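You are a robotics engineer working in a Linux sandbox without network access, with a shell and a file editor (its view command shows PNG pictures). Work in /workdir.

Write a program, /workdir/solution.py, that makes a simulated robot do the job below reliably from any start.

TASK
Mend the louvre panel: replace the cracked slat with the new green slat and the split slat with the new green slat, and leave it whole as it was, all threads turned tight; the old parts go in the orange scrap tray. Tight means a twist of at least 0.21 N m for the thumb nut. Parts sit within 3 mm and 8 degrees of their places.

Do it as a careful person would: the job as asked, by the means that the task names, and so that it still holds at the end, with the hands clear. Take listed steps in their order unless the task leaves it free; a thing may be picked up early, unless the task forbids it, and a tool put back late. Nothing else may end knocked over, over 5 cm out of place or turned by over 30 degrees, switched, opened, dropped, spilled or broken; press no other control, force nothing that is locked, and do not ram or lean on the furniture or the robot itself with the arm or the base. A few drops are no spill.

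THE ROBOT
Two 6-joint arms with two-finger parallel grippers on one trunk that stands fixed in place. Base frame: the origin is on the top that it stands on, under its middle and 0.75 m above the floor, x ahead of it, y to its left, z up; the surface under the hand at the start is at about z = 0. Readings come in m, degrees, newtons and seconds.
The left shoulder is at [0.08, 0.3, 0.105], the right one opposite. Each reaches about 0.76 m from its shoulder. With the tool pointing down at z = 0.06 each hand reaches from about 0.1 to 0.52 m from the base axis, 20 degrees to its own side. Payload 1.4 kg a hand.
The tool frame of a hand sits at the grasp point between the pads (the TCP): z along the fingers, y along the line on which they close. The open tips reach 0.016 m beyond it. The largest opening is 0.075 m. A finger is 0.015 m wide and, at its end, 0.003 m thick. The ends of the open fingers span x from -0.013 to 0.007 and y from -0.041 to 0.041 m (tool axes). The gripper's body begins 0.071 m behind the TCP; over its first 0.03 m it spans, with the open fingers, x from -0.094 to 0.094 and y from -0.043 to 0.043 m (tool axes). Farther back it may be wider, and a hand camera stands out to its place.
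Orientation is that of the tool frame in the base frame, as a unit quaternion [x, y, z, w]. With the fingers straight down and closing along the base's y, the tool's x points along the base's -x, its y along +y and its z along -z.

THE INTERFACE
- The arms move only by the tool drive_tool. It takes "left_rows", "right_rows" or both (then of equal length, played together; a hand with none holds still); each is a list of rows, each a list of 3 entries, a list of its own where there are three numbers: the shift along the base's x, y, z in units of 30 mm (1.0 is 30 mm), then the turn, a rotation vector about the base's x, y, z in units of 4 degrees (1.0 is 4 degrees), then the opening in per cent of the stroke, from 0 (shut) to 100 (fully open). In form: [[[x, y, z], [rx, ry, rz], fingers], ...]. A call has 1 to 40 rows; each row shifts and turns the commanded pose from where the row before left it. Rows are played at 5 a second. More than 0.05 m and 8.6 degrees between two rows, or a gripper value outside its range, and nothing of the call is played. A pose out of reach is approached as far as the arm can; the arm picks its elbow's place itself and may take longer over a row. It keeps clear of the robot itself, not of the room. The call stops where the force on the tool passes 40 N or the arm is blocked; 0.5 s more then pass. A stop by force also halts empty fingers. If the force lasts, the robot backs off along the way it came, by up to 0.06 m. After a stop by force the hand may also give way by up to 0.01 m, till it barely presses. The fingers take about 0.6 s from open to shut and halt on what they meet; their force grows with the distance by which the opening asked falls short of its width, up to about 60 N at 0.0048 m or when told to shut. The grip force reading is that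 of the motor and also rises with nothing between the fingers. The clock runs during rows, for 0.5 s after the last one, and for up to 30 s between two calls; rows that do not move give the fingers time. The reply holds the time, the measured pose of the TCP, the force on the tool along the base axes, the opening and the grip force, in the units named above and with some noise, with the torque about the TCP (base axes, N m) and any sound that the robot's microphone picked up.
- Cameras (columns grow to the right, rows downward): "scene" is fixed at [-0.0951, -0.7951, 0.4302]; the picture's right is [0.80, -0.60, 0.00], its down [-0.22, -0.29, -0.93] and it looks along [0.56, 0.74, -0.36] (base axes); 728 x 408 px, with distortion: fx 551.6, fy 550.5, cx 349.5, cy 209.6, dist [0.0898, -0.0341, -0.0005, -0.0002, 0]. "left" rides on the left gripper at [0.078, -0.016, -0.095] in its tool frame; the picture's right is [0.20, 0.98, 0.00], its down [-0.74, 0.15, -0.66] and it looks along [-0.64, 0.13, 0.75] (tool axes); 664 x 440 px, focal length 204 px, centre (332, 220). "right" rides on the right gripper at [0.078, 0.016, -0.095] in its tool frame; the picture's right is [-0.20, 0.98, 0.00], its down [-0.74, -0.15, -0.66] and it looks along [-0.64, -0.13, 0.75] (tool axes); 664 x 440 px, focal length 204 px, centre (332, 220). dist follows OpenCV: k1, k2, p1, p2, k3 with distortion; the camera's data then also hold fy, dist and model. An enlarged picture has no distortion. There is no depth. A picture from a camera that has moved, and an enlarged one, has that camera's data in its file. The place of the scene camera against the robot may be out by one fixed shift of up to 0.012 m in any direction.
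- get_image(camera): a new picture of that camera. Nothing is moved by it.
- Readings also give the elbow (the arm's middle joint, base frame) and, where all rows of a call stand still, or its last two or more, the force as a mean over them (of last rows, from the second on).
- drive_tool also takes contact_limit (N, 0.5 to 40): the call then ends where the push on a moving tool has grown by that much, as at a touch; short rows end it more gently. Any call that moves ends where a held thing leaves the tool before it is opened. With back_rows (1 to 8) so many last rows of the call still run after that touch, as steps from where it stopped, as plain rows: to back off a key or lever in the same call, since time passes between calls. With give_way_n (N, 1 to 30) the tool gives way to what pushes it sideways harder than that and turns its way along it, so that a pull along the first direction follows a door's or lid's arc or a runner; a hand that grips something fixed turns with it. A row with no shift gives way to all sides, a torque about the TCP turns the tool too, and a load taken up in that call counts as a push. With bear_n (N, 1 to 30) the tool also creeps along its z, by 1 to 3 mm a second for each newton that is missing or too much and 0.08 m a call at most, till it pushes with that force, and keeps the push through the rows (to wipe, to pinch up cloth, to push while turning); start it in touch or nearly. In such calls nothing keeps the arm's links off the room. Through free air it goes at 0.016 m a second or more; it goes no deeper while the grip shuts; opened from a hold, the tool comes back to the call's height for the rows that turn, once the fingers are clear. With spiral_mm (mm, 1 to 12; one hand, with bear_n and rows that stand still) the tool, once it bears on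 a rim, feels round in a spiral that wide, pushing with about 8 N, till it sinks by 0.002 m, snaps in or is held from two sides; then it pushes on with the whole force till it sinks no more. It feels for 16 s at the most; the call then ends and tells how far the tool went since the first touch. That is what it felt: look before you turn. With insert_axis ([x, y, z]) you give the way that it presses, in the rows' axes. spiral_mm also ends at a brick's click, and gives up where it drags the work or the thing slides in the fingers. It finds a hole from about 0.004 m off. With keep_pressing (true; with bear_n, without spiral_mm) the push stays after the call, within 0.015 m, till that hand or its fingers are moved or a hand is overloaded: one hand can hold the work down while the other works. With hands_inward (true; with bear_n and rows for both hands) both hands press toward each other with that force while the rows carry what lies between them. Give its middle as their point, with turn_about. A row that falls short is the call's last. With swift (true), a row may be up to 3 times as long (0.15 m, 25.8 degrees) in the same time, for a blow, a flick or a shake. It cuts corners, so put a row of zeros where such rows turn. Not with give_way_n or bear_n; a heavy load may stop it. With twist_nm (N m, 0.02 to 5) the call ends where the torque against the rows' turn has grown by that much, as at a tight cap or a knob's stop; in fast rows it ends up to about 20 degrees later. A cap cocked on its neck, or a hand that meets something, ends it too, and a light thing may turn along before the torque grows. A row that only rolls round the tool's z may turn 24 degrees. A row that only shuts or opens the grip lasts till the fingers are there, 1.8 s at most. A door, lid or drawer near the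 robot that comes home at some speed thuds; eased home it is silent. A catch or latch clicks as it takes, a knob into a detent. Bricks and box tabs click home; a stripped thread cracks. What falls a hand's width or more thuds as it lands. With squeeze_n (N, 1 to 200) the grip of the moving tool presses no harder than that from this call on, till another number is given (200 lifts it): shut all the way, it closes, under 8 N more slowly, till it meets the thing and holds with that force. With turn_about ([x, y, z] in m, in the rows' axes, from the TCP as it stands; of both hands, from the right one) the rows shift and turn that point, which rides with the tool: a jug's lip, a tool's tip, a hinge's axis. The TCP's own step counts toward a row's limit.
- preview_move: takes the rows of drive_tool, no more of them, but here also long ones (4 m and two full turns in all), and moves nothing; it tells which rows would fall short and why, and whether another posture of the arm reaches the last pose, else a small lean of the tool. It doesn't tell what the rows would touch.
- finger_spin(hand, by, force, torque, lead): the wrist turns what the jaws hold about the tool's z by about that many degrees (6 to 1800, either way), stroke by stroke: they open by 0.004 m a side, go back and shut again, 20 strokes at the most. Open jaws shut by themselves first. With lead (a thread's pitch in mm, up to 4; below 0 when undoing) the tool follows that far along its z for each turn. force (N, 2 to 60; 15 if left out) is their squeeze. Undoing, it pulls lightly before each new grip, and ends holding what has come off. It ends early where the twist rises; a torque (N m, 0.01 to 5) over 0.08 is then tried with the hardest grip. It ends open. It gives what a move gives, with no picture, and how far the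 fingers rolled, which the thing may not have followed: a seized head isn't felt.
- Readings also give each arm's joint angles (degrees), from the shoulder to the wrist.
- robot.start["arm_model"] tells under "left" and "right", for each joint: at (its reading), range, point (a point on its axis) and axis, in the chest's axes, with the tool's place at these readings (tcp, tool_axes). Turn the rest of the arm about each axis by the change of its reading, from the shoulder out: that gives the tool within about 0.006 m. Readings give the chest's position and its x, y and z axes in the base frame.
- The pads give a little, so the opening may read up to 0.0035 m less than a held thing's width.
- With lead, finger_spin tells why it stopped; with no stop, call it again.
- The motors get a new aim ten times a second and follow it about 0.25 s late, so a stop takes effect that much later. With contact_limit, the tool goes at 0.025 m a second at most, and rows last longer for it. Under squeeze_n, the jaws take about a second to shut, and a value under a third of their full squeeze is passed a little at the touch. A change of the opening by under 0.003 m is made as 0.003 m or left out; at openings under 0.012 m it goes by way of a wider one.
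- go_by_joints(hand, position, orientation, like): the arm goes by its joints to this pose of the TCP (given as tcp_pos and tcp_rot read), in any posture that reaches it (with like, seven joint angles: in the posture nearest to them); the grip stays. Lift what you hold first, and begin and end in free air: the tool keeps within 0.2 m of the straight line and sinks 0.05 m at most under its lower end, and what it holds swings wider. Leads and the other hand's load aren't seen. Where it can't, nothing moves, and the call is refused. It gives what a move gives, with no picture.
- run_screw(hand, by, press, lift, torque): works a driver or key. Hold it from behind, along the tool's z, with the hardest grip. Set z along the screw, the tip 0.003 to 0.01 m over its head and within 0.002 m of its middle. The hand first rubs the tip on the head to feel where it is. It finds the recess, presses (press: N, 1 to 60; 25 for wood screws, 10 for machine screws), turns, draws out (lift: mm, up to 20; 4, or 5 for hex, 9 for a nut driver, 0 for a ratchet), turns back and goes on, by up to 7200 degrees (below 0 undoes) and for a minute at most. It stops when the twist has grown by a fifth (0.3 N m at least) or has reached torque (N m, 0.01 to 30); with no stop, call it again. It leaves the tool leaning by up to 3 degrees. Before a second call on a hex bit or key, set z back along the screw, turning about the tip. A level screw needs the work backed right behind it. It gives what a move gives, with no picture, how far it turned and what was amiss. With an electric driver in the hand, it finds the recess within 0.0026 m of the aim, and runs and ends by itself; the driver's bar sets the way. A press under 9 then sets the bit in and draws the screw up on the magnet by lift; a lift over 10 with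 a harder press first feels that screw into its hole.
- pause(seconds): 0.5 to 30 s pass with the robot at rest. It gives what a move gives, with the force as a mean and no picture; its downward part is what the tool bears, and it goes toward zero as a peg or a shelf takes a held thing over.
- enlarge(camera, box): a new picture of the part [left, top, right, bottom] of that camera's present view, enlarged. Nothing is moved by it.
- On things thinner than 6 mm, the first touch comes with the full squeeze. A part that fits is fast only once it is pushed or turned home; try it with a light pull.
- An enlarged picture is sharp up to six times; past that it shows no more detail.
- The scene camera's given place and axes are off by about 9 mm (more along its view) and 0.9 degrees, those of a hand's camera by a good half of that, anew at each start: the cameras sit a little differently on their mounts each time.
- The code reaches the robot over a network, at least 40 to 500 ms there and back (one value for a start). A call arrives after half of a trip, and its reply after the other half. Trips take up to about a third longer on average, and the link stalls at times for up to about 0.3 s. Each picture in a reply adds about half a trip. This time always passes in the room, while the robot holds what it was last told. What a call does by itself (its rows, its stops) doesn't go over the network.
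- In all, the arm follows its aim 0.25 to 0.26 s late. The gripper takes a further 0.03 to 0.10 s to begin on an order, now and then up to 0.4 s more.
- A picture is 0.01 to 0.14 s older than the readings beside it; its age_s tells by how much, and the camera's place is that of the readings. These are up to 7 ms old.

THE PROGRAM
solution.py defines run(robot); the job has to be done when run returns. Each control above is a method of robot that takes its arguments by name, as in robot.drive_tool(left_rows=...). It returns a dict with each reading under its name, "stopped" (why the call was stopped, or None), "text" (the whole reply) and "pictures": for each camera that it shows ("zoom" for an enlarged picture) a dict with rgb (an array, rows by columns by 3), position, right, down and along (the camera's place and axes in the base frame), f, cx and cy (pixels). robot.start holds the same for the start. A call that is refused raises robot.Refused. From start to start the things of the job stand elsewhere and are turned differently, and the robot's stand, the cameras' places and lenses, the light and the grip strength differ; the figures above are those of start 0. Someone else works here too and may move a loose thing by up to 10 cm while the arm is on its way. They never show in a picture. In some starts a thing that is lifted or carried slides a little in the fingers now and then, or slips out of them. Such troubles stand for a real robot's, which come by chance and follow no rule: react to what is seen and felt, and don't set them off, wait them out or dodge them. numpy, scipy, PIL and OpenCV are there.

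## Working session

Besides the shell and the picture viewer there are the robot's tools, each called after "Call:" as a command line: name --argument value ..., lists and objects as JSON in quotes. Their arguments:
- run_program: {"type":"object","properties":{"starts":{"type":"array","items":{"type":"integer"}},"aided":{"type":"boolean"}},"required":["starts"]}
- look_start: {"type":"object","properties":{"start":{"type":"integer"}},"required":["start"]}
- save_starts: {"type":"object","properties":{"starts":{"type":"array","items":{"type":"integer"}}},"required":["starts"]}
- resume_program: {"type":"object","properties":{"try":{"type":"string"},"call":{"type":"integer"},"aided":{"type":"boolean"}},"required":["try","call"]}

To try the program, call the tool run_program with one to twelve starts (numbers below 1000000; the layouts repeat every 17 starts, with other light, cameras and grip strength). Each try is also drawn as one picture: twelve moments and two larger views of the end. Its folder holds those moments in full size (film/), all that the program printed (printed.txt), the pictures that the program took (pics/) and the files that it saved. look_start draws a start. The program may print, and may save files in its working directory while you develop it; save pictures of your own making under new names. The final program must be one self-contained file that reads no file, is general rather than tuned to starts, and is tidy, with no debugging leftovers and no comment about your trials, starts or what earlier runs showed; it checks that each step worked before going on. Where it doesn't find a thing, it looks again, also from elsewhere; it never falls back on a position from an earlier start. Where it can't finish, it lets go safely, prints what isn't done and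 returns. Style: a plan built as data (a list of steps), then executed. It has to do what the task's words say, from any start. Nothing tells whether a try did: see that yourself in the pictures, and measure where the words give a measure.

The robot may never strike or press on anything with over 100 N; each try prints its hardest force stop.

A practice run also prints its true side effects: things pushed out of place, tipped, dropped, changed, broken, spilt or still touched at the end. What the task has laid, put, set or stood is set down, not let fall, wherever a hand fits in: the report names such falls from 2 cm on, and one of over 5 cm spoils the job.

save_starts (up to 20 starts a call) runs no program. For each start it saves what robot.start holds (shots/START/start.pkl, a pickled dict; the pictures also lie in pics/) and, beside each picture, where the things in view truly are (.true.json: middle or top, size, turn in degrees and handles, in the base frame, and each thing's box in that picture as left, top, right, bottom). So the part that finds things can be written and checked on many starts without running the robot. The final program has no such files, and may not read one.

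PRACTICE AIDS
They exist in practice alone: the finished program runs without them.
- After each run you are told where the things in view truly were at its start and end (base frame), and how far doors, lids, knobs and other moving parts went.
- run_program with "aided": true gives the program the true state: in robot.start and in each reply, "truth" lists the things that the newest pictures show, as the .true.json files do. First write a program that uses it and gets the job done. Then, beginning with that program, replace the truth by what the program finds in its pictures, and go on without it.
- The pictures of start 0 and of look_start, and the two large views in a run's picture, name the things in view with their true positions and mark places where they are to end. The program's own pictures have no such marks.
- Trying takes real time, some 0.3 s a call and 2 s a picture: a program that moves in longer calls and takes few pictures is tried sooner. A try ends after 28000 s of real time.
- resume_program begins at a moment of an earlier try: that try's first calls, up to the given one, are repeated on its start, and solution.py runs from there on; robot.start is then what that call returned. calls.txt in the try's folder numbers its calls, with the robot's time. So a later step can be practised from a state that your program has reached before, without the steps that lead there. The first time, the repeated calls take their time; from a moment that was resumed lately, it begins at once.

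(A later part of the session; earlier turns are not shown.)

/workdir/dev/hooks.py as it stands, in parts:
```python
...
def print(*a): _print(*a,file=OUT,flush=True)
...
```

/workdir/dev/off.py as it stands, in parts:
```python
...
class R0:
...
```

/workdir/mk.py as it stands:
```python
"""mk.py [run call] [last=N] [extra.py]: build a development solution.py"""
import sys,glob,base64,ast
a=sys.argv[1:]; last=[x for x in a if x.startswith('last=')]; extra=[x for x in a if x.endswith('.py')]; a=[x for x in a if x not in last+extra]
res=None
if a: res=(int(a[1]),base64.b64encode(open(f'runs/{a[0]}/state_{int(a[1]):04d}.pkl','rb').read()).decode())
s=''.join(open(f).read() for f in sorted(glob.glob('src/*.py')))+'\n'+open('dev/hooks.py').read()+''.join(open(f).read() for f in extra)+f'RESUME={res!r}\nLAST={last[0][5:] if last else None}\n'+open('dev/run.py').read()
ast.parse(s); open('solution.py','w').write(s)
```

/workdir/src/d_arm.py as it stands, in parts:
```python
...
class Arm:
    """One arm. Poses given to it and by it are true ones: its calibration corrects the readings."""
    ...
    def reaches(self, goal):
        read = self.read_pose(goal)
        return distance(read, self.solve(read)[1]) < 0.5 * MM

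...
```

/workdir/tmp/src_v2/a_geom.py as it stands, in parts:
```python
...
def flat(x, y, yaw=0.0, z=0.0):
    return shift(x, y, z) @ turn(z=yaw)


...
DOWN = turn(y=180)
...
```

```bash
cd /workdir && cat src/f_job.py src/g_plan.py
```

```text
# ---------------------------------------------------------------- the job

# A way to hold a part: the tool's pose in the part's axes, the opening before the grip, and the width held.
Grip = namedtuple("Grip", "tool gap width")
GRIPS = {
    "nut": Grip(flat(0, 0, 90, 0.018) @ DOWN, 0.038, 0.0268),
    "strip": Grip(flat(0, -0.012, 90, 0.0188) @ DOWN, 0.038, 0.028),
    "slat": Grip(turn(x=SLAT_LEAN) @ shift(-0.015, 0, 0.0197) @ DOWN, 0.016, 0.005),
}
SIDE_GRIP = Grip(shift(z=0.0095) @ DOWN, 0.06, 0.042)
PAD_PLANE = np.array([1, 0, 1, 0, 1, 0])
TURNING_HEIGHT, CARRYING_HEIGHT = 0.0225, 0.074
PITCH, THREAD = MM, 6 * MM
LOOSEN, TIGHTEN = (-45, 135), (135, -45)
TIGHT = 0.3


def raised(pose, height):
    return shift(z=height) @ pose


class Job:
    def __init__(self, robot):
        self.right, self.left = Arm(robot, "right"), Arm(robot, "left")
        self.room = Room([self.right, self.left])
        self.damaged = []
        self.unscrewed = set()

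    @property
    def frame(self):
        return self.room.pose[FRAME]

    def hover(self, place, within=3 * MM):
        """Take the right hand to a pose that is given in the frame's axes, and see the frame from there."""
        self.room.approach(self.right, FRAME, lambda frame: level(frame) @ place, within=within)

    def go_home(self, arm):
        arm.travel(HOMES[arm.side], within=0.02)

    # getting ready

    def first_sight(self, arm, stance, around):
        """Find the frame with an arm whose wrist may be off by some degrees; return the view, if it is there."""
        arm.errors = np.zeros(12)
        arm.travel(stance, within=0.02)
        view, found = arm.look(), []
        for wrist in ((0, 0), (4, 0), (-4, 0), (0, 4), (0, -4), (4, 4), (4, -4), (-4, 4), (-4, -4)):
            arm.errors[3:5] = np.radians(wrist)
            found += [(share, inv(view.camera) @ pose)
                      for share, pose in self.room.candidates(view, FRAME, LOOKS["frame"], around, 0.2, count=1)]
        arm.errors = np.zeros(12)
        share, seen = max(found, key=lambda entry: entry[0], default=(0, None))
        if share < LIKELY:
            return None
        self.room.pose[FRAME] = arm.calibrate_joints([(view, seen)])[0]
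        return view, seen

    def calibrate_mount(self, arm, places):
        for place in places:
            arm.travel(place @ shift(z=0.07) @ DOWN, within=0.02)
            if arm.calibrate_mount():
                return
        raise Failed(f"the {arm.side} fingertips are not to be seen")

    def calibrate_joints(self, arm, first, viewpoints):
        """Look at the frame from several sides; tell whether the views agree."""
        room, sightings, misfit = self.room, [first], np.inf
        for x, y, z, yaw, roll in viewpoints:
            arm.travel(self.frame @ flat(x, y, yaw, z) @ turn(x=roll) @ DOWN, within=0.02)
            view = arm.look()
            pose, share = fit([view], room.solids(FRAME), self.frame, (10, 10, 10, 3, 3, 3), reaches=(10, 5, 3, 1.5))
            if share > LIKELY:
                sightings.append((view, inv(view.camera) @ pose))
                room.pose[FRAME], misfit = arm.calibrate_joints(sightings)
        print("DEV", len(sightings), misfit, np.degrees(arm.errors).round(2), fmt6(gap(arm.given_mount, arm.mount)))
        return len(sightings) > len(viewpoints) / 2 + 1 and misfit < 2

    def calibrate_right(self):
        arm = self.right
        viewpoints = [(-0.09, -0.02, 0.11, -20, 0), (-0.08, 0, 0.11, 90, 0), (0.07, 0, 0.10, 80, 0), (0.07, 0, 0.10, 0, 0),
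                      (0, 0.10, 0.12, 0, 35), (0, -0.06, 0.12, 0, 35), (-0.04, 0.08, 0.14, 0, 0)]
        bare_places = [flat(-0.02, 0.175, 90), flat(-0.04, -0.225), flat(-0.02, -0.26, 90), flat(-0.04, 0.23)]
        for x, y in ((0.26, -0.17), (0.22, -0.24), (0.29, -0.10), (0.26, -0.33), (0.26, 0.0)):
            first = self.first_sight(arm, flat(x, y, 0, LOOKOUT) @ DOWN, (x + 0.08, y))
            if first:
                self.calibrate_mount(arm, [self.frame @ place for place in bare_places])
                self.room.pose[FRAME] = arm.calibrate_joints([first])[0]
                if self.calibrate_joints(arm, first, viewpoints):
                    return
        raise Failed("the right arm does not get a clear sight of the frame")

    def calibrate_left(self):
        arm, room = self.left, self.room
        self.go_home(self.right)
        self.calibrate_mount(arm, [flat(x, y) for x, y in ((0.27, 0.36), (0.16, 0.06), (0.38, 0.02), (0.2, 0.45))])
        viewpoints = [(-0.1, 0.15, 0.11, -30, 0), (-0.04, 0.05, 0.13, 0, -30), (-0.12, 0.2, 0.12, -55, 0),
                      (-0.02, 0.2, 0.12, 0, -35), (-0.1, 0.15, 0.12, 30, 0)]
        frame = level(self.frame)
        for x, y in ((-0.1, 0.14), (-0.06, 0.1), (-0.12, 0.18)):
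            first = self.first_sight(arm, frame @ flat(x, y, -10, 0.17) @ DOWN, frame[:2, 3])
            if first and self.calibrate_joints(arm, first, viewpoints):
                arm.base, room.pose[FRAME] = frame @ inv(self.frame), frame
                return
        raise Failed("the left arm does not get a clear sight of the frame")

    def find_damage(self):
        """Cracks show as lines that are not green on a slat's upper face."""
        x, z = np.mgrid[-0.06:0.06:0.002, -0.012:0.0141:0.001]
        face = apply(turn(x=SLAT_LEAN), np.dstack([x, np.full_like(x, 0.0032), z]))
        for y in (0.09, 0.03, 0.14):
            self.hover(flat(-0.05, y, 0, 0.14) @ DOWN, within=0.01)
            cracked = []
            for i in range(len(SLAT_Y)):
                colours, seen = self.right.plain_view.colours(apply(self.frame @ SEATS["slat", i], face), self.room.scenery())
                cracked.append(np.mean(greenness(colours[seen]) < 0) if seen.sum() > 50 else 0.0)
            order = np.argsort(cracked)[::-1]
            print("DEV", np.round(cracked, 3))
            if cracked[order[1]] > 0.02 + 3 * cracked[order[2]]:
                self.damaged = [("slat", int(i)) for i in sorted(order[:2], reverse=True)]
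                return
        raise Failed("the two damaged slats cannot be told from the others")

    def find_supplies(self):
        room = self.room
        room.find(self.left, TRAY, (0.3, 0.34))
        for slat in NEW_SLATS:
            room.find(self.left, slat, (0.3, 0.2), ["racked slat"])
        near, far = sorted((room.pose[slat] for slat in NEW_SLATS), key=lambda pose: pose[1, 3])
        room.pose.update({NEW_SLATS[0]: near, NEW_SLATS[1]: far, REST: level(near) @ shift(y=0.5 * distance(near, far))})
        self.go_home(self.left)

    # taking hold and letting go

    def close_on(self, arm, part, pose, grip, axes=None):
        """Shut the fingers on a part at a pose; the pads centre and square it."""
        axes = pose if axes is None else axes
        off = to_twist(inv(arm.tool) @ axes @ grip.tool)
        arm.set_fingers(0)
        if abs(arm.opening - grip.width) > 3 * MM:
            arm.set_fingers(grip.gap)
            arm.pull(-0.04 * arm.tool[:3, 2])
            raise Slipped(f"the fingers did not get hold of a {part[0]}")
        arm.held, arm.grip = part, grip
        arm.in_hand = from_twist(off * PAD_PLANE) @ inv(grip.tool) @ inv(axes) @ pose
        print("DEV gripped", fmt6(off), arm.opening)
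        self.room.pose.pop(part, None)
        self.room.seated.discard(part)

    def inspect_hold(self, arm, enough=FAINT):
        """See in close pictures how the held part lies in the fingers."""
        kind, plain = arm.held[0], arm.look()
        in_hand = from_twist(to_twist(arm.in_hand @ arm.grip.tool) * PAD_PLANE) @ inv(arm.grip.tool)
        if kind == "slat":
            views = [arm.zoom(apply(arm.tool @ in_hand, [(-0.095, 0, 0), (-0.02, 0, 0)]), margin=10)]
        else:
            views = [arm.zoom(apply(arm.tool @ in_hand, SOLIDS["nut"][0].corners))] + [plain] * (kind == "strip")
        tool = views[0].tool
        spread = (3, 0.3, 5, 0.1, 0.3 if kind == "nut" else 1.5, 0.3)
        pose, share = fit(views, moved(SOLIDS[kind], in_hand), tool, spread, self.room.scenery(arm.held))
        print("DEV in hand", fmt(arm.in_hand @ arm.grip.tool), "->", fmt(inv(tool) @ pose @ in_hand @ arm.grip.tool), "%.2f" % share)
        if share > enough:
            arm.in_hand = inv(tool) @ pose @ in_hand
        return share > enough

    def let_go(self, arm, back):
        """Open the fingers and draw them back along their length; return the part's pose."""
        pose, arm.held = arm.tool @ arm.in_hand, None
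        arm.set_fingers(arm.grip.gap)
        arm.pull(-back * arm.tool[:3, 2])
        return pose

    def set_down(self, arm, pose):
        """Carry the held part to a pose on something and lower it until it touches."""
        goal = pose @ inv(arm.in_hand)
        arm.travel(raised(goal, 0.014), within=3 * MM)
        touched = arm.creep(raised(goal, -0.01), -UP, step=3 * MM)
        print("DEV set down", touched, fmt6(gap(goal, arm.tool)), arm.force, arm.torque)
        arm.ease(-UP)

    def lift(self, arm, height):
        if arm.pull(height * UP):
            raise Failed(f"a {arm.held[0]} is stuck")

    def reach_in(self, arm, goal):
        """Go the last way to a grip along the fingers."""
        arm.move(goal @ shift(z=-0.025), within=2 * MM)
        if arm.creep(goal, goal[:3, 2], step=5 * MM):
            arm.ease(goal[:3, 2])

    def pick_up(self, arm, part, grip, axes=lambda pose: pose, looks=None):
        """Pick up a loose part; axes(pose) gives the axes in which the grip is meant."""
        room = self.room
        arm.set_fingers(grip.gap)
        room.approach(arm, part, lambda pose: axes(pose) @ grip.tool @ shift(z=-0.05), looks)
        arm.move(axes(room.pose[part]) @ grip.tool @ shift(z=-0.03), within=2 * MM)
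        room.sight(part, room.views_of(arm, part), LIKELY)
        pose = room.pose[part]
        goal = axes(pose) @ grip.tool
        if grip is SIDE_GRIP:
            self.reach_in(arm, raised(goal, 0.003))
            arm.creep(raised(goal, -0.006), -UP, step=1.5 * MM)
            arm.ease(-UP)
        else:
            self.reach_in(arm, goal)
        self.close_on(arm, part, axes(pose) if part[0] == "nut" else pose, grip, axes(pose))
        self.lift(arm, 0.02 if part[0] == "nut" else 0.04)

    def take_out(self, part):
        """Take a strip or a slat out of the frame."""
        arm, grip = self.right, GRIPS[part[0]]
        place = SEATS[part] @ grip.tool
        arm.set_fingers(grip.gap)
        self.hover(place @ shift(z=-0.05))
        arm.move(self.frame @ place @ shift(z=-0.028), within=2 * MM)
        self.room.sight(FRAME, [arm.look()])
        self.reach_in(arm, self.frame @ place)
        self.close_on(arm, part, self.frame @ SEATS[part], grip)
        self.lift(arm, 0.04)

    def put_in(self, seat, lead_in, rests_at, slack, bias):
        """Lower the held part from lead_in above its seat until it rests, feeling round where it catches."""
        arm = self.right

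        def tool(height):
            return raised(SEATS[seat], height) @ bias @ inv(arm.in_hand)

        def height():
            print("DEV seat", fmt(inv(self.frame @ SEATS[seat]) @ arm.tool @ arm.in_hand), arm.force, arm.torque)
            return (inv(self.frame @ SEATS[seat]) @ arm.tool @ arm.in_hand)[2, 3]

        for _ in range(4):
            self.hover(tool(lead_in + 0.012))
            self.inspect_hold(arm, LIKELY)
            arm.move(self.frame @ tool(lead_in + 0.008), within=2 * MM)
            self.room.sight(FRAME, [arm.look()])
            arm.creep(self.frame @ tool(lead_in), -UP, step=4 * MM)
            height()
            bottom = self.frame @ tool(rests_at - 0.006)
            arm.creep(bottom, -UP)
            for radius in (1.5, 2.5, 3.5, 3.5):
                if height() < rests_at + 2 * MM:
                    break
                arm.wiggle(radius * MM, 0.3 * radius)
                if arm.force[2] < 4:
                    arm.creep(bottom, -UP, steer=False)
            if height() < rests_at + slack:
                arm.ease(-UP)
                self.let_go(arm, 0.03)
                self.room.seated.add(seat)
                return
            self.lift(arm, lead_in + 0.01 - height())
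        raise Failed(f"a {seat[0]} does not go into its seat")

    def spot_for(self, footprint, wish, room, grip):
        """A bare place near a wished one where the right hand can lay a part."""
        def usable(spot):
            return self.right.reaches(spot @ grip) and self.right.reaches(raised(spot @ grip, 0.06))

        for dy in (0, -0.08, 0.08):
            self.room.survey(self.right, wish[0, 3] - 0.05, wish[1, 3] + dy)
            spot = self.room.free_spot(footprint, wish, room, usable)
            print("DEV spot", None if spot is None else fmt(spot))
            if spot is not None:
                return spot
        raise Failed("there is no free place on the table")

    def lay_aside(self, spot):
        part = self.right.held
        self.set_down(self.right, spot)
        pose = self.let_go(self.right, 0.035)
        self.room.pose[part] = level(pose, pose[2, 3] - spot[2, 3]) @ LOOKS[part[0]].pose

    def recover(self, arm):
        """Find out where a part has got to that slipped out of the fingers."""
        room, part, pose = self.room, arm.held, arm.tool @ arm.in_hand
        print("DEV SLIP", part, fmt(pose), "in frame", fmt(inv(self.frame) @ pose))
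        arm.held = None
        arm.set_fingers(STROKE)
        arm.look()
        arm.travel(at_height(arm.tool, 0.13), within=0.02)
        arm.look()
        room.survey(arm, *pose[:2, 3])
        print("DEV", truth(part[0]))
        if part in SEATS and np.linalg.norm(gap(pose, self.frame @ SEATS[part])[:2]) < 0.01:
            room.seated.add(part)
            return
        room.find(arm, part, pose[:2, 3])

    # nuts

    def over_stud(self, side, height, yaw):
        return self.frame @ SEATS["nut", side] @ flat(0, 0, yaw, TURNING_HEIGHT + height) @ DOWN

    def follow_frame(self, side):
        """The frame creeps while a nut is turned."""
        screen = cylinder(side * STUD_X, 0, 0.016, (STRIP_TOP, 0.06), HAND).moved(self.frame)
        pose, share = fit([self.right.look()], self.room.solids(FRAME), level(self.frame), (5, 5, 3, 1, 1, 3), [screen])
        if share > FAINT:
            self.room.pose[FRAME] = pose

    def stroke_rows(self, side, height, yaws, home, count):
        """Go to the nut; return the rows that turn it, drawing the frame toward home, and those that come back."""
        arm = self.right
        self.follow_frame(side)
        arm.move(self.over_stud(side, height, yaws[0]), within=1.5 * MM, pace=5 * MM)
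        draw = (home - self.frame @ SEATS["nut", side])[:2, 3]
        draw = np.r_[draw * min(1, 2 * MM / (np.linalg.norm(draw) + 1e-9)), PITCH * (yaws[1] - yaws[0]) / 360]
        path = [shift(*(u * draw)) @ self.over_stud(side, height, yaws[0] + u * (yaws[1] - yaws[0]))
                for u in np.linspace(0, 1, count + 1)]
        return [arm.row(fingers=0)] + arm.rows_through(path, 0) + [arm.row(fingers=0)]

    def turn_back(self, side, height, yaw):
        """Open the fingers and turn them round the nut."""
        arm = self.right
        path = [self.over_stud(side, height, a) for a in np.linspace(self.hand_yaw(), yaw, 9)]
        if arm.drive([arm.row(), *arm.rows_through(path, arm.fingers), arm.row()], swift=True)["stopped"]:
            raise Failed("the hand was stopped beside a nut")

    def hand_yaw(self):
        return (heading(inv(self.frame) @ self.right.tool @ inv(DOWN)) + 135) % 360 - 135

    def nut_corner(self, side, spot):
        """Nuts go along their strip and never across the louvres, where a fall would lose them."""
        y = np.clip((inv(self.frame) @ spot)[1, 3], -0.18, 0.18)
        return level(self.frame) @ flat(side * STUD_X, y, 90, CARRYING_HEIGHT) @ DOWN

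    def take_off_nut(self, side):
        arm, nut, grip = self.right, ("nut", side), GRIPS["nut"]
        if nut not in self.room.seated:
            return
        wish = level(self.frame) @ (shift(-0.155, 0.04) if side == NEAR else shift(0.12, 0.2))
        spot = self.spot_for((0.02, 0.02), wish, 0.025, grip.tool)
        arm.set_fingers(grip.gap)
        self.hover(SEATS[nut] @ flat(0, 0, LOOSEN[0], 0.048) @ DOWN)
        home = self.frame @ SEATS[nut]
        strokes = 0 if nut in self.unscrewed else round(2 * THREAD / PITCH) + 1
        for _ in range(6):
            for left in range(strokes, 0, -1):
                height = THREAD - (left - 1) * PITCH / 2
                arm.drive(self.stroke_rows(side, height, LOOSEN, home, 10), swift=True)
                self.turn_back(side, height, LOOSEN[0] if left > 1 else 90)
            self.follow_frame(side)
            arm.move(self.over_stud(side, THREAD, 90), pace=5 * MM)
            loose = raised(self.frame @ SEATS[nut], THREAD)
            arm.move(loose @ grip.tool, within=MM, pace=5 * MM)
            self.close_on(arm, nut, loose, grip)
            if not arm.pull(0.013 * UP, limit=5):
                self.unscrewed.add(nut)
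                arm.move(self.nut_corner(side, spot), within=0.01, pace=0.015)
                arm.move(at_height(spot @ grip.tool, CARRYING_HEIGHT), within=0.01, pace=0.015)
                arm.move(raised(spot @ grip.tool, 0.02))
                self.inspect_hold(arm)
                return self.lay_aside(spot)
            arm.held, strokes = None, 2
            self.room.seated.add(nut)
            arm.set_fingers(grip.gap)
            self.turn_back(side, THREAD, LOOSEN[0])
        raise Failed("a nut does not come off")

    def put_on_nut(self, side):
        arm, nut = self.right, ("nut", side)
        if nut in self.room.seated:
            return
        self.pick_up(arm, nut, GRIPS["nut"], lambda pose: flat(*pose[:2, 3], heading(self.frame), pose[2, 3]))
        self.inspect_hold(arm)
        arm.move(at_height(arm.tool, CARRYING_HEIGHT + 0.003), within=0.005)
        for corner in (self.nut_corner(side, arm.tool), self.nut_corner(side, self.frame)):
            arm.move(raised(corner, 0.003), within=0.008, pace=0.015)
        self.put_in(nut, STUD_TOP - STRIP_TOP + 2 * MM, THREAD, 2.5 * MM, shift())

    def twist_home(self, side, height):
        """Turn the gripped nut on in small steps; tell whether it has got tight."""
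        arm = self.right
        for count in range(25):
            yaw = self.hand_yaw()
            if yaw < TIGHTEN[1] - 5 or (count > 4 and arm.torque[2] < 0.08):
                break
            arm.drive(arm.rows_through([self.over_stud(side, height, a) for a in (yaw, yaw - 2)], 0) + [arm.row(fingers=0)] * 3)
            arm.look()
            print("DEV tighten %.1f" % self.hand_yaw(), arm.force, arm.torque, truth("frame"), truth("nut"))
            if arm.torque[2] > TIGHT:
                return True
        return False

    def tighten_nut(self, side):
        arm, nut = self.right, ("nut", side)
        self.hover(SEATS[nut] @ flat(0, 0, TIGHTEN[0], 0.055) @ DOWN)
        home = self.frame @ SEATS[nut]
        for count in range(22):
            height = max(THREAD - count * PITCH / 2, 0)
            stopped = arm.drive(self.stroke_rows(side, height, TIGHTEN, home, 30), twist_nm=0.12)["stopped"]
            print("DEV stroke", count, "%.1f" % self.hand_yaw(), arm.torque, truth("nut"))
            if stopped and self.twist_home(side, height):
                arm.set_fingers(GRIPS["nut"].gap)
                arm.pull(0.03 * UP)
                return
            self.turn_back(side, height, TIGHTEN[0])
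        raise Failed("a nut does not get tight")

    # strips

    def take_off_strip(self, side):
        strip = ("strip", side)
        if strip not in self.room.seated:
            return
        spot = self.spot_for((0.0145, 0.148), flat(0.32, -0.42 + 0.035 * side, -90), 0.02, GRIPS["strip"].tool)
        self.take_out(strip)
        self.right.travel(flat(0.3, -0.27, 45, CLEAR) @ DOWN, within=0.02)
        self.right.travel(raised(spot @ GRIPS["strip"].tool, 0.03))
        self.inspect_hold(self.right)
        self.lay_aside(spot)

    def put_on_strip(self, side):
        strip = ("strip", side)
        if strip in self.room.seated:
            return
        self.pick_up(self.right, strip, GRIPS["strip"], lambda pose: level(pose, pose[2, 3]))
        self.inspect_hold(self.right)
        self.right.travel(flat(0.3, -0.27, 45, CLEAR) @ DOWN, within=0.02)
        self.put_in(strip, STUD_TOP - RAIL_TOP + 2 * MM, 0, 2.5 * MM, shift(side * 0.4 * MM))

    # slats

    def show_slat(self):
        """Hold a slat beside the frame, where it stands out against the table."""
        self.right.travel(level(self.frame) @ shift(-0.03, 0.19, 0.08) @ inv(self.right.in_hand), within=0.02)
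        self.inspect_hold(self.right)

    def take_out_slat(self, k):
        slat, upright = self.damaged[k], shift(0, 0.008, 0.0185)
        if slat not in self.room.seated:
            return
        spot = self.spot_for((0.09, 0.036), level(self.frame) @ shift(-0.02, 0.2), 0.03, upright @ GRIPS["slat"].tool)
        self.take_out(slat)
        self.show_slat()
        self.lay_aside(spot @ upright)
        self.room.pose[slat] = spot @ LOOKS["slat"].pose

    def scrap_slat(self, k):
        arm, room, slat = self.left, self.room, self.damaged[k]
        self.go_home(self.right)
        self.pick_up(arm, slat, SIDE_GRIP, lambda pose: level(pose, pose[2, 3]))
        place = shift(0, 0.03 - 0.06 * k, TRAY_FLOOR)
        room.approach(arm, TRAY, lambda tray: level(tray) @ place @ shift(-0.07, 0, 0.11) @ DOWN)
        goal = level(room.pose[TRAY]) @ place @ shift(z=0.0075) @ SIDE_GRIP.tool
        self.set_down(arm, goal @ arm.in_hand)
        arm.grip = SIDE_GRIP._replace(gap=0.049)
        room.pose["slat", f"old {k}"] = self.let_go(arm, 0.05)
        self.go_home(arm)
        arm.look()

    def put_in_slat(self, k):
        self.pick_up(self.right, NEW_SLATS[k], GRIPS["slat"], looks=["racked slat"])
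        self.show_slat()
        self.put_in(self.damaged[k], 0.028, 0, 6 * MM, shift())
        self.room.sight(FRAME, [self.right.look()])



PLAN = [
    ("calibrate the right arm", Job.calibrate_right),
    ("find the damaged slats", Job.find_damage),
    ("calibrate the left arm", Job.calibrate_left),
    ("find the new slats and the tray", Job.find_supplies),
    ("take off the near nut", Job.take_off_nut, NEAR),
    ("take off the far nut", Job.take_off_nut, FAR),
    ("take off the near strip", Job.take_off_strip, NEAR),
    ("take off the far strip", Job.take_off_strip, FAR),
    ("take out the first damaged slat", Job.take_out_slat, 0),
    ("lay it in the scrap tray", Job.scrap_slat, 0),
    ("put a new slat in its place", Job.put_in_slat, 0),
    ("take out the second damaged slat", Job.take_out_slat, 1),
    ("lay it in the scrap tray", Job.scrap_slat, 1),
    ("put a new slat in its place", Job.put_in_slat, 1),
    ("put on the far strip", Job.put_on_strip, FAR),
    ("put on the near strip", Job.put_on_strip, NEAR),
    ("put on the far nut", Job.put_on_nut, FAR),
    ("tighten the far nut", Job.tighten_nut, FAR),
    ("put on the near nut", Job.put_on_nut, NEAR),
    ("tighten the near nut", Job.tighten_nut, NEAR),
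]
```

```bash
cd /workdir && cat dev/hooks.py dev/off.py dev/show.py; nproc; python3 mk.py; wc solution.py
```

```text
import pickle, time
np.set_printoptions(precision=4,suppress=True,linewidth=170)
DEV={'n':0,'truth':None,'calls':0}
LOG=open('log.txt','w'); OUT=open('out.txt','w'); _print=print
def print(*a): _print(*a,file=OUT,flush=True)
class Spy:
    def __init__(s,robot):
        s._r=robot; s.start=dict(robot.start); s.start['pictures']={**{k:dict(position=[0,0,0],right=[1,0,0],down=[0,1,0],along=[0,0,1]) for k in('left','right')},**s.start.get('pictures',{})}; DEV['last']=s.start; DEV['clock']=s.start['clock']; s.Refused=robot.Refused; DEV['truth']=robot.start.get('truth')
    def __getattr__(s,k):
        f=getattr(s._r,k)
        def g(**a):
            r=f(**a); DEV['calls']+=1
            if r.get('truth'): DEV['truth']=r['truth']
            if 'clock' in r: DEV['clock']=r['clock']
            skip=('left_','right_','clock','chest','taken','right joints','left joints')
            ls=[l for l in r['text'].split('\n') if not l.startswith(skip) and 'f, cx and cy' not in l and l.strip()]
            ls=[l.replace('the force on the tool changed by as much as was asked; the commanded pose now lies on the row\'s line, as far along as the tool got','TOUCH') for l in ls]
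            if k=='drive_tool':
                sd='right' if 'right_rows' in a else 'left'
                LOG.write('#%d t=%.1f %s n=%d %s pos %s F %s T %s open %.1f grip %.0f %s\n'%(DEV['calls'],r['clock'],sd,len(a[sd+'_rows']),{x:y for x,y in a.items() if 'rows' not in x},np.round(np.array(r[sd+'_tcp_pos'])*1000,1),r[sd+'_ft_force'],r[sd+'_torque'],r[sd+'_opening']*1000,r[sd+'_grasp_force'],' | '.join(ls))); LOG.flush()
            if ls: print('   #%d %s %s'%(DEV['calls'],k,' | '.join(ls)[:500]))
            if k in('get_image','enlarge'): DEV['rgb']=list(r['pictures'].values())[0]['rgb']
            DEV['last']=r
            return r
        return g
_vinit=View.__init__
def _vi(self,picture,arm):
    _vinit(self,picture,arm); self.n=DEV['calls']; self.truth=DEV['truth']
    d=dict(png=cv2.imencode('.png',np.asarray(picture['rgb'])[...,::-1])[1].tobytes(),pic={k:v for k,v in picture.items() if k!='rgb'},side=arm.side,joints=arm.joints,opening=arm.opening,errors=arm.errors,mount=arm.mount,given=arm.given_mount,base=arm.base,truth=DEV['truth'],held=arm.held,in_hand=arm.in_hand,pose=dict(DEV['job'].room.pose),seated=set(DEV['job'].room.seated))
    pickle.dump(d,open('v%04d.pkl'%self.n,'wb'))
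View.__init__=_vi
def fmt(T):
    t=to_twist(T); return '[%.1f %.1f %.1f | %.2f %.2f %.2f]'%(*(t[:3]*1000),*np.degrees(t[3:]))
def fmt6(t): return '[%.1f %.1f %.1f | %.2f %.2f %.2f]'%(*(t[:3]*1000),*np.degrees(t[3:]))
def truth(name):
    return [(t['centre'],t['yaw'],t['tilt']) for t in (DEV['truth'] or []) if name in t['name'] and 'centre' in t]
def overlay(view,solids,pose,others=(),sc=2):
    im=cv2.resize(np.uint8(view.image),None,fx=sc,fy=sc,interpolation=cv2.INTER_CUBIC)
    _,px,_,g=model_edges(view,solids,others,pose)
    for (u,v),s in zip(px*sc,g): cv2.circle(im,(int(u),int(v)),1,(255,255,255) if s else (255,0,255),-1)
    return im
_fit=fit
def fit(views,solids,guess,spread,others=(),*a,**k):
    pose,share=_fit(views,solids,guess,spread,others,*a,**k)
    if DEV.get('quiet'): return pose,share
    print('   fit',[v.n for v in views],len(solids),fmt(pose),'moved',fmt(inv(guess)@pose),'%.2f'%share)
    for v in views:
        DEV['n']+=1
        cv2.imwrite('f%04d_%03d.jpg'%(v.n,DEV['n']),overlay(v,solids,pose,others)[...,::-1],[1,85])
    return pose,share
def whole(nuts=(-1,1),strips=(-1,1),slats=range(6)):
    S=frame_solids()
    for i in slats: S+=moved(slat_solids(),shift(0,SLAT_Y[i],SLAT_Z))
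    for s in strips: S+=moved(strip_solids(),shift(s*STUD_X,0,RAIL_TOP))
    for s in nuts: S+=moved(nut_solids(),shift(s*STUD_X,0,STRIP_TOP))
    return S
def rows_along(a,poses,fingers):
    reads=[a.read_pose(p) for p in poses]
    return [[list(s[:3]/.03),list(np.degrees(s[3:])/4),fingers] for s in (gap(p,q) for p,q in zip(reads,reads[1:]))]
def still(f): return [[[0,0,0],[0,0,0],f]]
def restore(a,st):
    a.errors,a.mount,a.given_mount=[np.array(x) for x in st[:3]]; a.fingers=100*a.opening/STROKE
    return np.array(st[3])
def dump(a,F): print('call',DEV['calls'],DEV['clock']); print('STATE',repr((a.errors.tolist(),a.mount.tolist(),a.given_mount.tolist(),F.tolist())))
def rep(a,F,tag=''):
    r=DEV['last']; s=a.side
    print(tag,'#%d t=%.1f tool'%(DEV['calls'],DEV['clock']),fmt(inv(F)@a.tool@inv(DOWN)),'open %.1f'%(a.opening*1000),'grip',r.get(s+'_grasp_force'),'F',a.force,'T',r.get(s+'_torque'),r.get('stopped'))
"""offline helpers: load the sources and saved views"""
import glob,pickle,sys
src=''.join(open(f).read() for f in sorted(glob.glob('/workdir/src/*.py')))
exec(compile(src,'src','exec'))
np.set_printoptions(precision=4,suppress=True,linewidth=170)
class R0:
    def __init__(s,n): s.start=pickle.load(open(f'/workdir/shots/{n%17}/start.pkl','rb'))
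def load(run,n):
    d=pickle.load(open(f'/workdir/runs/{run}/v{n:04d}.pkl','rb'))
    a=Arm(R0(int(run.split('start')[1].split('_')[0])),d['side']);a.joints=d['joints'];a.opening=d['opening'];a.errors=d['errors'];a.mount=d['mount'];a.given_mount=d['given'];a.base=d.get('base',np.eye(4));a.held=d.get('held');a.in_hand=d.get('in_hand')
    rgb=cv2.imdecode(np.frombuffer(d['png'],np.uint8),1)[...,::-1].copy()
    v=View(dict(d['pic'],rgb=rgb),a);v.rgb=rgb;v.truth=d['truth'];v.n=n;a.read=v.read;a.plain_view=v
    v.room=Room([a]);v.room.pose=d.get('pose',{});v.room.seated=d.get('seated',set())
    return v
def fmt(T):
    t=to_twist(T); return '[%.1f %.1f %.1f | %.2f %.2f %.2f]'%(*(t[:3]*1000),*np.degrees(t[3:]))
def fmt6(t): return '[%.1f %.1f %.1f | %.2f %.2f %.2f]'%(*(t[:3]*1000),*np.degrees(t[3:]))
def overlay(view,solids,pose,others=(),sc=2,im=None):
    if im is None: im=cv2.resize(view.rgb,None,fx=sc,fy=sc,interpolation=cv2.INTER_CUBIC)
    _,px,_,g=model_edges(view,solids,others,pose)
    for (u,v),s in zip(px*sc,g): cv2.circle(im,(int(u),int(v)),1 if sc>1 else 0,(255,255,255) if s else (255,0,255),-1)
    return im
def save(f,im): cv2.imwrite(f,np.ascontiguousarray(im[...,::-1]))
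def grid(ims,cols):
    ims=list(ims)
    while len(ims)%cols: ims.append(ims[0]*0)
    return np.vstack([np.hstack(ims[i:i+cols]) for i in range(0,len(ims),cols)])
def whole(nuts=(-1,1),strips=(-1,1),slats=range(6)):
    S=frame_solids()
    for i in slats: S+=moved(slat_solids(),shift(0,SLAT_Y[i],SLAT_Z))
    for s in strips: S+=moved(strip_solids(),shift(s*STUD_X,0,RAIL_TOP))
    for s in nuts: S+=moved(nut_solids(),shift(s*STUD_X,0,STRIP_TOP))
    return S
def rectify(v,F,cx,cy,z,half=.022,res=.0001,ticks=True):
    s=np.arange(-half,half,res)
    Y,X=np.meshgrid(cy-s,cx-s)   # up = +X, left = +Y
    P=apply(inv(v.camera)@F,np.dstack([X,Y,np.full_like(X,z)]))
    im=cv2.remap(v.rgb,np.float32(v.pixels(P)-.5),None,cv2.INTER_CUBIC)
    im=np.uint8(np.clip((im/255.)**.8*255,0,255))
    if ticks:
        for m in range(int((cx-half)*1000)+1,int((cx+half)*1000)+1):
            r=int(round((cx+half-m/1000)/res))
            cv2.line(im,(0,r),(12 if m%5==0 else 5,r),(255,255,255),1)
            if m%5==0:
                cv2.putText(im,str(m),(14,r+4),0,.35,(255,255,0),1)
                for n in range(int((cy-half)*1000)+1,int((cy+half)*1000)+1):
                    if n%5==0: cv2.circle(im,(int(round((cy+half-n/1000)/res)),r),1,(255,0,255),-1)
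        for n in range(int((cy-half)*1000)+1,int((cy+half)*1000)+1):
            c=int(round((cy+half-n/1000)/res))
            cv2.line(im,(c,0),(c,12 if n%5==0 else 5),(255,255,255),1)
            if n%5==0: cv2.putText(im,str(n),(c-10,24),0,.35,(255,255,0),1)
    return im
"""show.py run cols n n ...: tile fit overlays (f####) or plain views"""
exec(open('/workdir/dev/off.py').read())
run=sys.argv[1]; ims=[]
for a in sys.argv[3:]:
    fs=sorted(glob.glob(f'/workdir/runs/{run}/f{int(a.rstrip("v")):04d}_*.jpg'))
    im=cv2.imread(fs[0])[...,::-1] if fs and not a.endswith('v') else load(run,int(a.rstrip('v'))).rgb
    w=1400//int(sys.argv[2]); ims.append(cv2.resize(np.ascontiguousarray(im),(w,w*440//664),interpolation=cv2.INTER_AREA))
save('/workdir/tmp/a.png',grid(ims,int(sys.argv[2])))
2
 1425  7677 67768 solution.py
```

Call:
run_program --starts '[7,12,15,2]' --aided true

```text
start 7: the program ran to its end; ended at 238 s after 142 calls; force stops 0; side effects: none; picture: runs/014_start7/film.png
truly, at the start (base frame, m): green louvre frame middle [0.338, -0.171, 0.025], turned -102.0 degrees; green slat middle [0.354, -0.072, 0.021], turned -102.0 degrees; green slat middle [0.328, 0.243, 0.03], turned -89.0 degrees; green slat middle [0.337, -0.15, 0.021], turned -102.0 degrees; green slat middle [0.329, -0.189, 0.021], turned -102.0 degrees; green slat middle [0.329, 0.181, 0.03], turned -89.0 degrees; green slat middle [0.312, -0.268, 0.021], turned -102.0 degrees; cover strip middle [0.245, -0.151, 0.032], turned -102.0 degrees; cover strip middle [0.421, -0.189, 0.032], turned -102.0 degrees; thumb nut middle [0.245, -0.151, 0.044], turned -102.0 degrees; thumb nut middle [0.421, -0.189, 0.044], turned -102.0 degrees; cracked slat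 middle [0.346, -0.111, 0.021], turned -102.0 degrees; split slat middle [0.32, -0.229, 0.021], turned -102.0 degrees; orange scrap tray top [0.332, 0.37, 0.004], turned -90.0 degrees; orange scrap tray middle [0.332, 0.37, 0.015], turned -90.0 degrees; slat rest middle [0.328, 0.212, 0.012], turned -89.0 degrees
truly, at the end (base frame, m): green louvre frame middle [0.337, -0.172, 0.025], turned -102.0 degrees; green slat middle [0.352, -0.073, 0.021], turned -102.0 degrees; green slat middle [0.328, 0.243, 0.03], turned -89.0 degrees; green slat middle [0.336, -0.151, 0.021], turned -102.0 degrees; green slat middle [0.327, -0.19, 0.021], turned -102.0 degrees; green slat middle [0.329, 0.181, 0.03], turned -89.0 degrees; green slat middle [0.311, -0.269, 0.021], turned -102.0 degrees; cover strip middle [0.244, -0.152, 0.032], turned -102.0 degrees; cover strip middle [0.419, -0.189, 0.032], turned -102.0 degrees; thumb nut middle [0.189, -0.102, 0.007], turned 75.0 degrees; thumb nut middle [0.419, -0.189, 0.044], turned -102.0 degrees; cracked slat middle [0.344, -0.112, 0.021], turned -102.0 degrees; split slat middle [0.319, -0.229, 0.021], turned -102.0 degrees; orange scrap tray top [0.332, 0.37, 0.004], turned -90.0 degrees; orange scrap tray middle [0.332, 0.37, 0.015], turned -90.0 degrees; slat rest middle [0.328, 0.212, 0.012], turned -89.0 degrees
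truly, parts that move: mosquito heater switch turns from -7 (shut) to 7 (open) degrees: -7 at the start, -7 to -7 on the way, -7 at the end
FAILED take off the far nut there is no free place on the table

start 12: the program ran to its end; ended at 217 s after 141 calls; force stops 0; side effects: none; picture: runs/014_start12/film.png
truly, at the start (base frame, m): green louvre frame middle [0.328, -0.19, 0.025], turned -92.0 degrees; green slat middle [0.326, -0.09, 0.021], turned -92.0 degrees; green slat middle [0.32, 0.225, 0.03], turned -97.0 degrees; green slat middle [0.323, -0.17, 0.021], turned -92.0 degrees; green slat middle [0.321, -0.21, 0.021], turned -92.0 degrees; green slat middle [0.312, 0.164, 0.03], turned -97.0 degrees; green slat middle [0.318, -0.29, 0.021], turned -92.0 degrees; cover strip middle [0.232, -0.186, 0.032], turned -92.0 degrees; cover strip middle [0.412, -0.194, 0.032], turned -92.0 degrees; thumb nut middle [0.232, -0.186, 0.044], turned -92.0 degrees; thumb nut middle [0.412, -0.194, 0.044], turned -92.0 degrees; cracked slat middle [0.325, -0.13, 0.021], turned -92.0 degrees; split slat middle [0.319, -0.25, 0.021], turned -92.0 degrees; orange scrap tray top [0.32, 0.37, 0.004], turned -90.0 degrees; orange scrap tray middle [0.32, 0.37, 0.015], turned -90.0 degrees; slat rest middle [0.316, 0.194, 0.012], turned -97.0 degrees
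truly, at the end (base frame, m): green louvre frame middle [0.325, -0.192, 0.025], turned -91.0 degrees; green slat middle [0.322, -0.092, 0.021], turned -91.0 degrees; green slat middle [0.32, 0.225, 0.03], turned -97.0 degrees; green slat middle [0.32, -0.172, 0.021], turned -91.0 degrees; green slat middle [0.319, -0.212, 0.021], turned -91.0 degrees; green slat middle [0.312, 0.164, 0.03], turned -97.0 degrees; green slat middle [0.317, -0.292, 0.021], turned -91.0 degrees; cover strip middle [0.229, -0.19, 0.032], turned -91.0 degrees; cover strip middle [0.409, -0.194, 0.032], turned -91.0 degrees; thumb nut middle [0.171, -0.224, 0.007], turned 80.0 degrees; thumb nut middle [0.409, -0.194, 0.044], turned -91.0 degrees; cracked slat middle [0.321, -0.132, 0.021], turned -91.0 degrees; split slat middle [0.318, -0.252, 0.021], turned -91.0 degrees; orange scrap tray top [0.32, 0.37, 0.004], turned -90.0 degrees; orange scrap tray middle [0.32, 0.37, 0.015], turned -90.0 degrees; slat rest middle [0.316, 0.194, 0.012], turned -97.0 degrees
truly, parts that move: mosquito heater switch turns from -7 (shut) to 7 (open) degrees: -7 at the start, -7 to -7 on the way, -7 at the end
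FAILED take off the far nut there is no free place on the table

start 15: the program ran to its end; ended at 227 s after 139 calls; force stops 0; side effects: none; picture: runs/014_start15/film.png
truly, at the start (base frame, m): green louvre frame middle [0.361, -0.185, 0.025], turned -96.0 degrees; green slat middle [0.366, -0.085, 0.021], turned -96.0 degrees; green slat middle [0.34, 0.222, 0.03], turned -85.0 degrees; green slat middle [0.358, -0.164, 0.021], turned -96.0 degrees; green slat middle [0.353, -0.204, 0.021], turned -96.0 degrees; green slat middle [0.346, 0.16, 0.03], turned -85.0 degrees; green slat middle [0.345, -0.284, 0.021], turned -96.0 degrees; cover strip middle [0.266, -0.175, 0.032], turned -96.0 degrees; cover strip middle [0.445, -0.194, 0.032], turned -96.0 degrees; thumb nut middle [0.266, -0.175, 0.044], turned -96.0 degrees; thumb nut middle [0.445, -0.194, 0.044], turned -96.0 degrees; cracked slat middle [0.362, -0.124, 0.021], turned -96.0 degrees; split slat middle [0.349, -0.244, 0.021], turned -96.0 degrees; orange scrap tray top [0.311, 0.365, 0.004], turned -93.0 degrees; orange scrap tray middle [0.311, 0.365, 0.015], turned -93.0 degrees; slat rest middle [0.343, 0.191, 0.012], turned -85.0 degrees
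truly, at the end (base frame, m): green louvre frame middle [0.359, -0.186, 0.025], turned -95.0 degrees; green slat middle [0.363, -0.086, 0.021], turned -95.0 degrees; green slat middle [0.34, 0.222, 0.03], turned -85.0 degrees; green slat middle [0.356, -0.166, 0.021], turned -95.0 degrees; green slat middle [0.352, -0.205, 0.021], turned -95.0 degrees; green slat middle [0.346, 0.16, 0.03], turned -85.0 degrees; green slat middle [0.344, -0.285, 0.021], turned -95.0 degrees; cover strip middle [0.264, -0.177, 0.032], turned -95.0 degrees; cover strip middle [0.443, -0.194, 0.032], turned -95.0 degrees; thumb nut middle [0.205, -0.131, 0.007], turned 82.0 degrees; thumb nut middle [0.443, -0.194, 0.044], turned -95.0 degrees; cracked slat middle [0.36, -0.126, 0.021], turned -95.0 degrees; split slat middle [0.348, -0.245, 0.021], turned -95.0 degrees; orange scrap tray top [0.311, 0.365, 0.004], turned -93.0 degrees; orange scrap tray middle [0.311, 0.365, 0.015], turned -93.0 degrees; slat rest middle [0.343, 0.191, 0.012], turned -85.0 degrees
truly, parts that move: mosquito heater switch turns from -7 (shut) to 7 (open) degrees: -7 at the start, -7 to -7 on the way, -7 at the end
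FAILED take off the far nut there is no free place on the table

start 2: the program ran to its end; ended at 227 s after 140 calls; force stops 0; side effects: none; picture: runs/014_start2/film.png
truly, at the start (base frame, m): green louvre frame middle [0.352, -0.173, 0.025], turned -88.0 degrees; green slat middle [0.342, -0.073, 0.021], turned -88.0 degrees; green slat middle [0.319, 0.219, 0.03], turned -80.0 degrees; green slat middle [0.345, -0.153, 0.021], turned -88.0 degrees; green slat middle [0.347, -0.193, 0.021], turned -88.0 degrees; green slat middle [0.33, 0.158, 0.03], turned -80.0 degrees; green slat middle [0.35, -0.273, 0.021], turned -88.0 degrees; cover strip middle [0.256, -0.176, 0.032], turned -88.0 degrees; cover strip middle [0.436, -0.169, 0.032], turned -88.0 degrees; thumb nut middle [0.256, -0.176, 0.044], turned -88.0 degrees; thumb nut middle [0.436, -0.169, 0.044], turned -88.0 degrees; cracked slat middle [0.344, -0.113, 0.021], turned -88.0 degrees; split slat middle [0.348, -0.233, 0.021], turned -88.0 degrees; orange scrap tray top [0.334, 0.365, 0.004], turned -90.0 degrees; orange scrap tray middle [0.334, 0.365, 0.015], turned -90.0 degrees; slat rest middle [0.325, 0.188, 0.012], turned -80.0 degrees
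truly, at the end (base frame, m): green louvre frame middle [0.35, -0.174, 0.025], turned -87.0 degrees; green slat middle [0.341, -0.074, 0.021], turned -87.0 degrees; green slat middle [0.319, 0.219, 0.03], turned -80.0 degrees; green slat middle [0.344, -0.154, 0.021], turned -87.0 degrees; green slat middle [0.346, -0.194, 0.021], turned -87.0 degrees; green slat middle [0.33, 0.158, 0.03], turned -80.0 degrees; green slat middle [0.35, -0.274, 0.021], turned -87.0 degrees; cover strip middle [0.255, -0.178, 0.032], turned -87.0 degrees; cover strip middle [0.435, -0.17, 0.032], turned -87.0 degrees; thumb nut middle [0.19, -0.139, 0.007], turned 86.0 degrees; thumb nut middle [0.435, -0.17, 0.044], turned -87.0 degrees; cracked slat middle [0.342, -0.114, 0.021], turned -87.0 degrees; split slat middle [0.348, -0.234, 0.021], turned -87.0 degrees; orange scrap tray top [0.334, 0.365, 0.004], turned -90.0 degrees; orange scrap tray middle [0.334, 0.365, 0.015], turned -90.0 degrees; slat rest middle [0.325, 0.188, 0.012], turned -80.0 degrees
truly, parts that move: mosquito heater switch turns from -7 (shut) to 7 (open) degrees: -7 at the start, -7 to -7 on the way, -7 at the end
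FAILED take off the far nut there is no free place on the table
```

```bash
cd /workdir && grep -v "^   fit" runs/014_start7/out.txt | cut -c1-220 | tail -40; cat > tmp/r1.py <<'E'
exec(open('/workdir/dev/off.py').read())
a=Arm(R0(7),'right')
for yaw in (90,60,30,0):
  print('yaw',yaw)
  for x in np.arange(0.5,0.13,-0.03):
    print('%.2f '%x,''.join('#' if a.reaches(flat(x,y,yaw,0.018)@DOWN) and a.reaches(flat(x,y,yaw,0.078)@DOWN) else '.' for y in np.arange(0.3,-0.56,-0.02)))
E
python3 tmp/r1.py
```

```text
=== step 0 calibrate the right arm: call 0, clock 0, real 0
DEV 7 0.9645476275483779 [-0.06  0.71 -0.88 -0.51 -0.68  3.09 -0.17  0.11  0.15  0.31  0.25  0.  ] [0.9 -3.0 3.4 | 0.20 0.02 -0.20]
=== step 1 find the damaged slats: call 24, clock 40, real 49
DEV [0.    0.313 0.    0.    0.309 0.   ]
=== step 2 calibrate the left arm: call 26, clock 42, real 51
DEV 5 0.5276075366165793 [ 0.01  0.74 -0.82 -0.42 -0.08 -2.41 -0.33  0.17 -0.45  0.02  0.12 -0.02] [2.5 -0.1 0.9 | 0.04 0.01 -0.08]
=== step 3 find the new slats and the tray: call 47, clock 76, real 91
=== step 4 take off the near nut: call 54, clock 88, real 103
DEV spot [196.0 -96.0 0.0 | 0.00 0.00 -12.28]
DEV gripped [-0.6 0.3 0.1 | 0.02 -0.15 0.06] 0.0267
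DEV in hand [-0.6 -0.0 0.1 | -0.00 -0.15 0.00] -> [-1.1 -0.2 -0.2 | 0.00 -0.10 0.06] 0.83
DEV set down True [-0.4 -0.2 1.8 | 0.09 -0.07 0.14] [0.8 0.4 4.7] [ 0.06  0.03 -0.03]
=== step 5 take off the far nut: call 135, clock 227, real 358
DEV spot None
DEV spot None
DEV spot None
FAILED there is no free place on the table
yaw 90
0.50  ........................##################..
0.47  .....................######################.
0.44  ..................#########################.
0.41  .................#########################..
0.38  ...............##########################...
0.35  ..............##########################....
0.32  .............##########################.....
0.29  ............###########################.....
0.26  ...........###########################......
0.23  ...........##########################.......
0.20  ..........##########################........
0.17  ..........##########################........
0.14  .........##########################.........
yaw 60
0.50  ...........................###########......
0.47  .......................###################..
0.44  ....................########################
0.41  ..................##########################
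0.38  ................############################
0.35  ...............#############################
0.32  .............###############################
0.29  ............################################
0.26  ...........#################################
0.23  ...........#################################
0.20  ..........##################################
0.17  ..........#################################.
0.14  .........###############################....
yaw 30
0.50  ............................................
0.47  ........................###############.....
0.44  ....................#######################.
0.41  ..................##########################
0.38  ................############################
0.35  ..............##############################
0.32  .............###############################
0.29  ............################################
0.26  ...........#################################
0.23  ..........##################################
0.20  ..........##################################
0.17  .........###################################
0.14  .........###################################
yaw 0
0.50  ............................................
0.47  ........................#############.......
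0.44  ....................#####################...
0.41  .................###########################
0.38  ...............#############################
0.35  ..............##############################
0.32  ............################################
0.29  ...........#################################
0.26  ..........##################################
0.23  .........###################################
0.20  .........###################################
0.17  ........####################################
0.14  ........####################################
```

```bash
cd /workdir && cat topview.py | head -40; ls shots | head -30; ls runs/014_start7 | head -80 | tr '\n' ' '
```

```text
import numpy as np, cv2, pickle, sys
def top(p,z=0,res=0.002):
    xs=np.arange(0.75,-0.2,-res); ys=np.arange(0.75,-0.7,-res)
    X,Y=np.meshgrid(xs,ys,indexing='ij')
    P=np.stack([X,Y,X*0+z],-1)-p['position']
    c=P@np.array([p['right'],p['down'],p['along']]).T
    x=c[...,0]/c[...,2];y=c[...,1]/c[...,2]
    r2=x*x+y*y
    d=p.get('dist',[0]*5); k=1+d[0]*r2+d[1]*r2*r2
    u=p['f']*x*k+p['cx'];v=p.get('fy',p['f'])*y*k+p['cy']
    u[(c[...,2]<0)|(r2>1.5)]=-1
    im=cv2.remap(p['rgb'],u.astype('f4'),v.astype('f4'),cv2.INTER_LINEAR)[...,::-1].copy()
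    for a in np.arange(-.7,.8,.1):
        j=int(round((0.75-a)/res)); cv2.line(im,(j,0),(j,2000),(255,255,255),1); cv2.line(im,(0,j),(2000,j),(255,255,255),1)
        cv2.putText(im,'%.1f'%a,(j,12),0,0.4,(0,255,255)); cv2.putText(im,'%.1f'%a,(0,j),0,0.4,(0,255,255))
    return im
ims=[top(pickle.load(open(f'shots/{s}/start.pkl','rb'))['pictures']['scene']) for s in (8,10,14,1,6,13)]
cv2.imwrite('tmp/a.png',np.vstack([np.hstack(ims[i:i+2]) for i in (0,2,4)]))
0
1
10
11
12
13
14
15
16
2
3
4
5
6
7
8
9
calls.txt f0002_001.jpg f0002_002.jpg f0002_003.jpg f0002_004.jpg f0002_005.jpg f0002_006.jpg f0002_007.jpg f0002_008.jpg f0002_009.jpg f0012_010.jpg f0014_011.jpg f0016_012.jpg f0018_013.jpg f0020_014.jpg f0022_015.jpg f0024_016.jpg f0026_017.jpg f0037_018.jpg f0037_019.jpg f0037_020.jpg f0037_021.jpg f0037_022.jpg f0037_023.jpg f0037_024.jpg f0037_025.jpg f0037_026.jpg f0039_027.jpg f0041_028.jpg f0043_029.jpg f0045_030.jpg f0047_031.jpg f0049_032.jpg f0051_033.jpg f0053_034.jpg f0060_035.jpg f0061_036.jpg f0066_037.jpg f0070_038.jpg f0074_039.jpg f0079_040.jpg f0083_041.jpg f0087_042.jpg f0091_043.jpg f0096_044.jpg f0100_045.jpg f0105_046.jpg f0109_047.jpg f0113_048.jpg f0117_049.jpg f0126_050.jpg film film.png log.txt out.txt pics printed.txt solution.py state_0000.pkl state_0024.pkl state_0026.pkl state_0047.pkl state_0054.pkl state_0135.pkl v0002.pkl v0005.pkl v0007.pkl v0009.pkl v0012.pkl v0014.pkl v0016.pkl v0018.pkl v0020.pkl v0022.pkl v0024.pkl v0026.pkl v0030.pkl v0032.pkl v0034.pkl v0037.pkl 
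```

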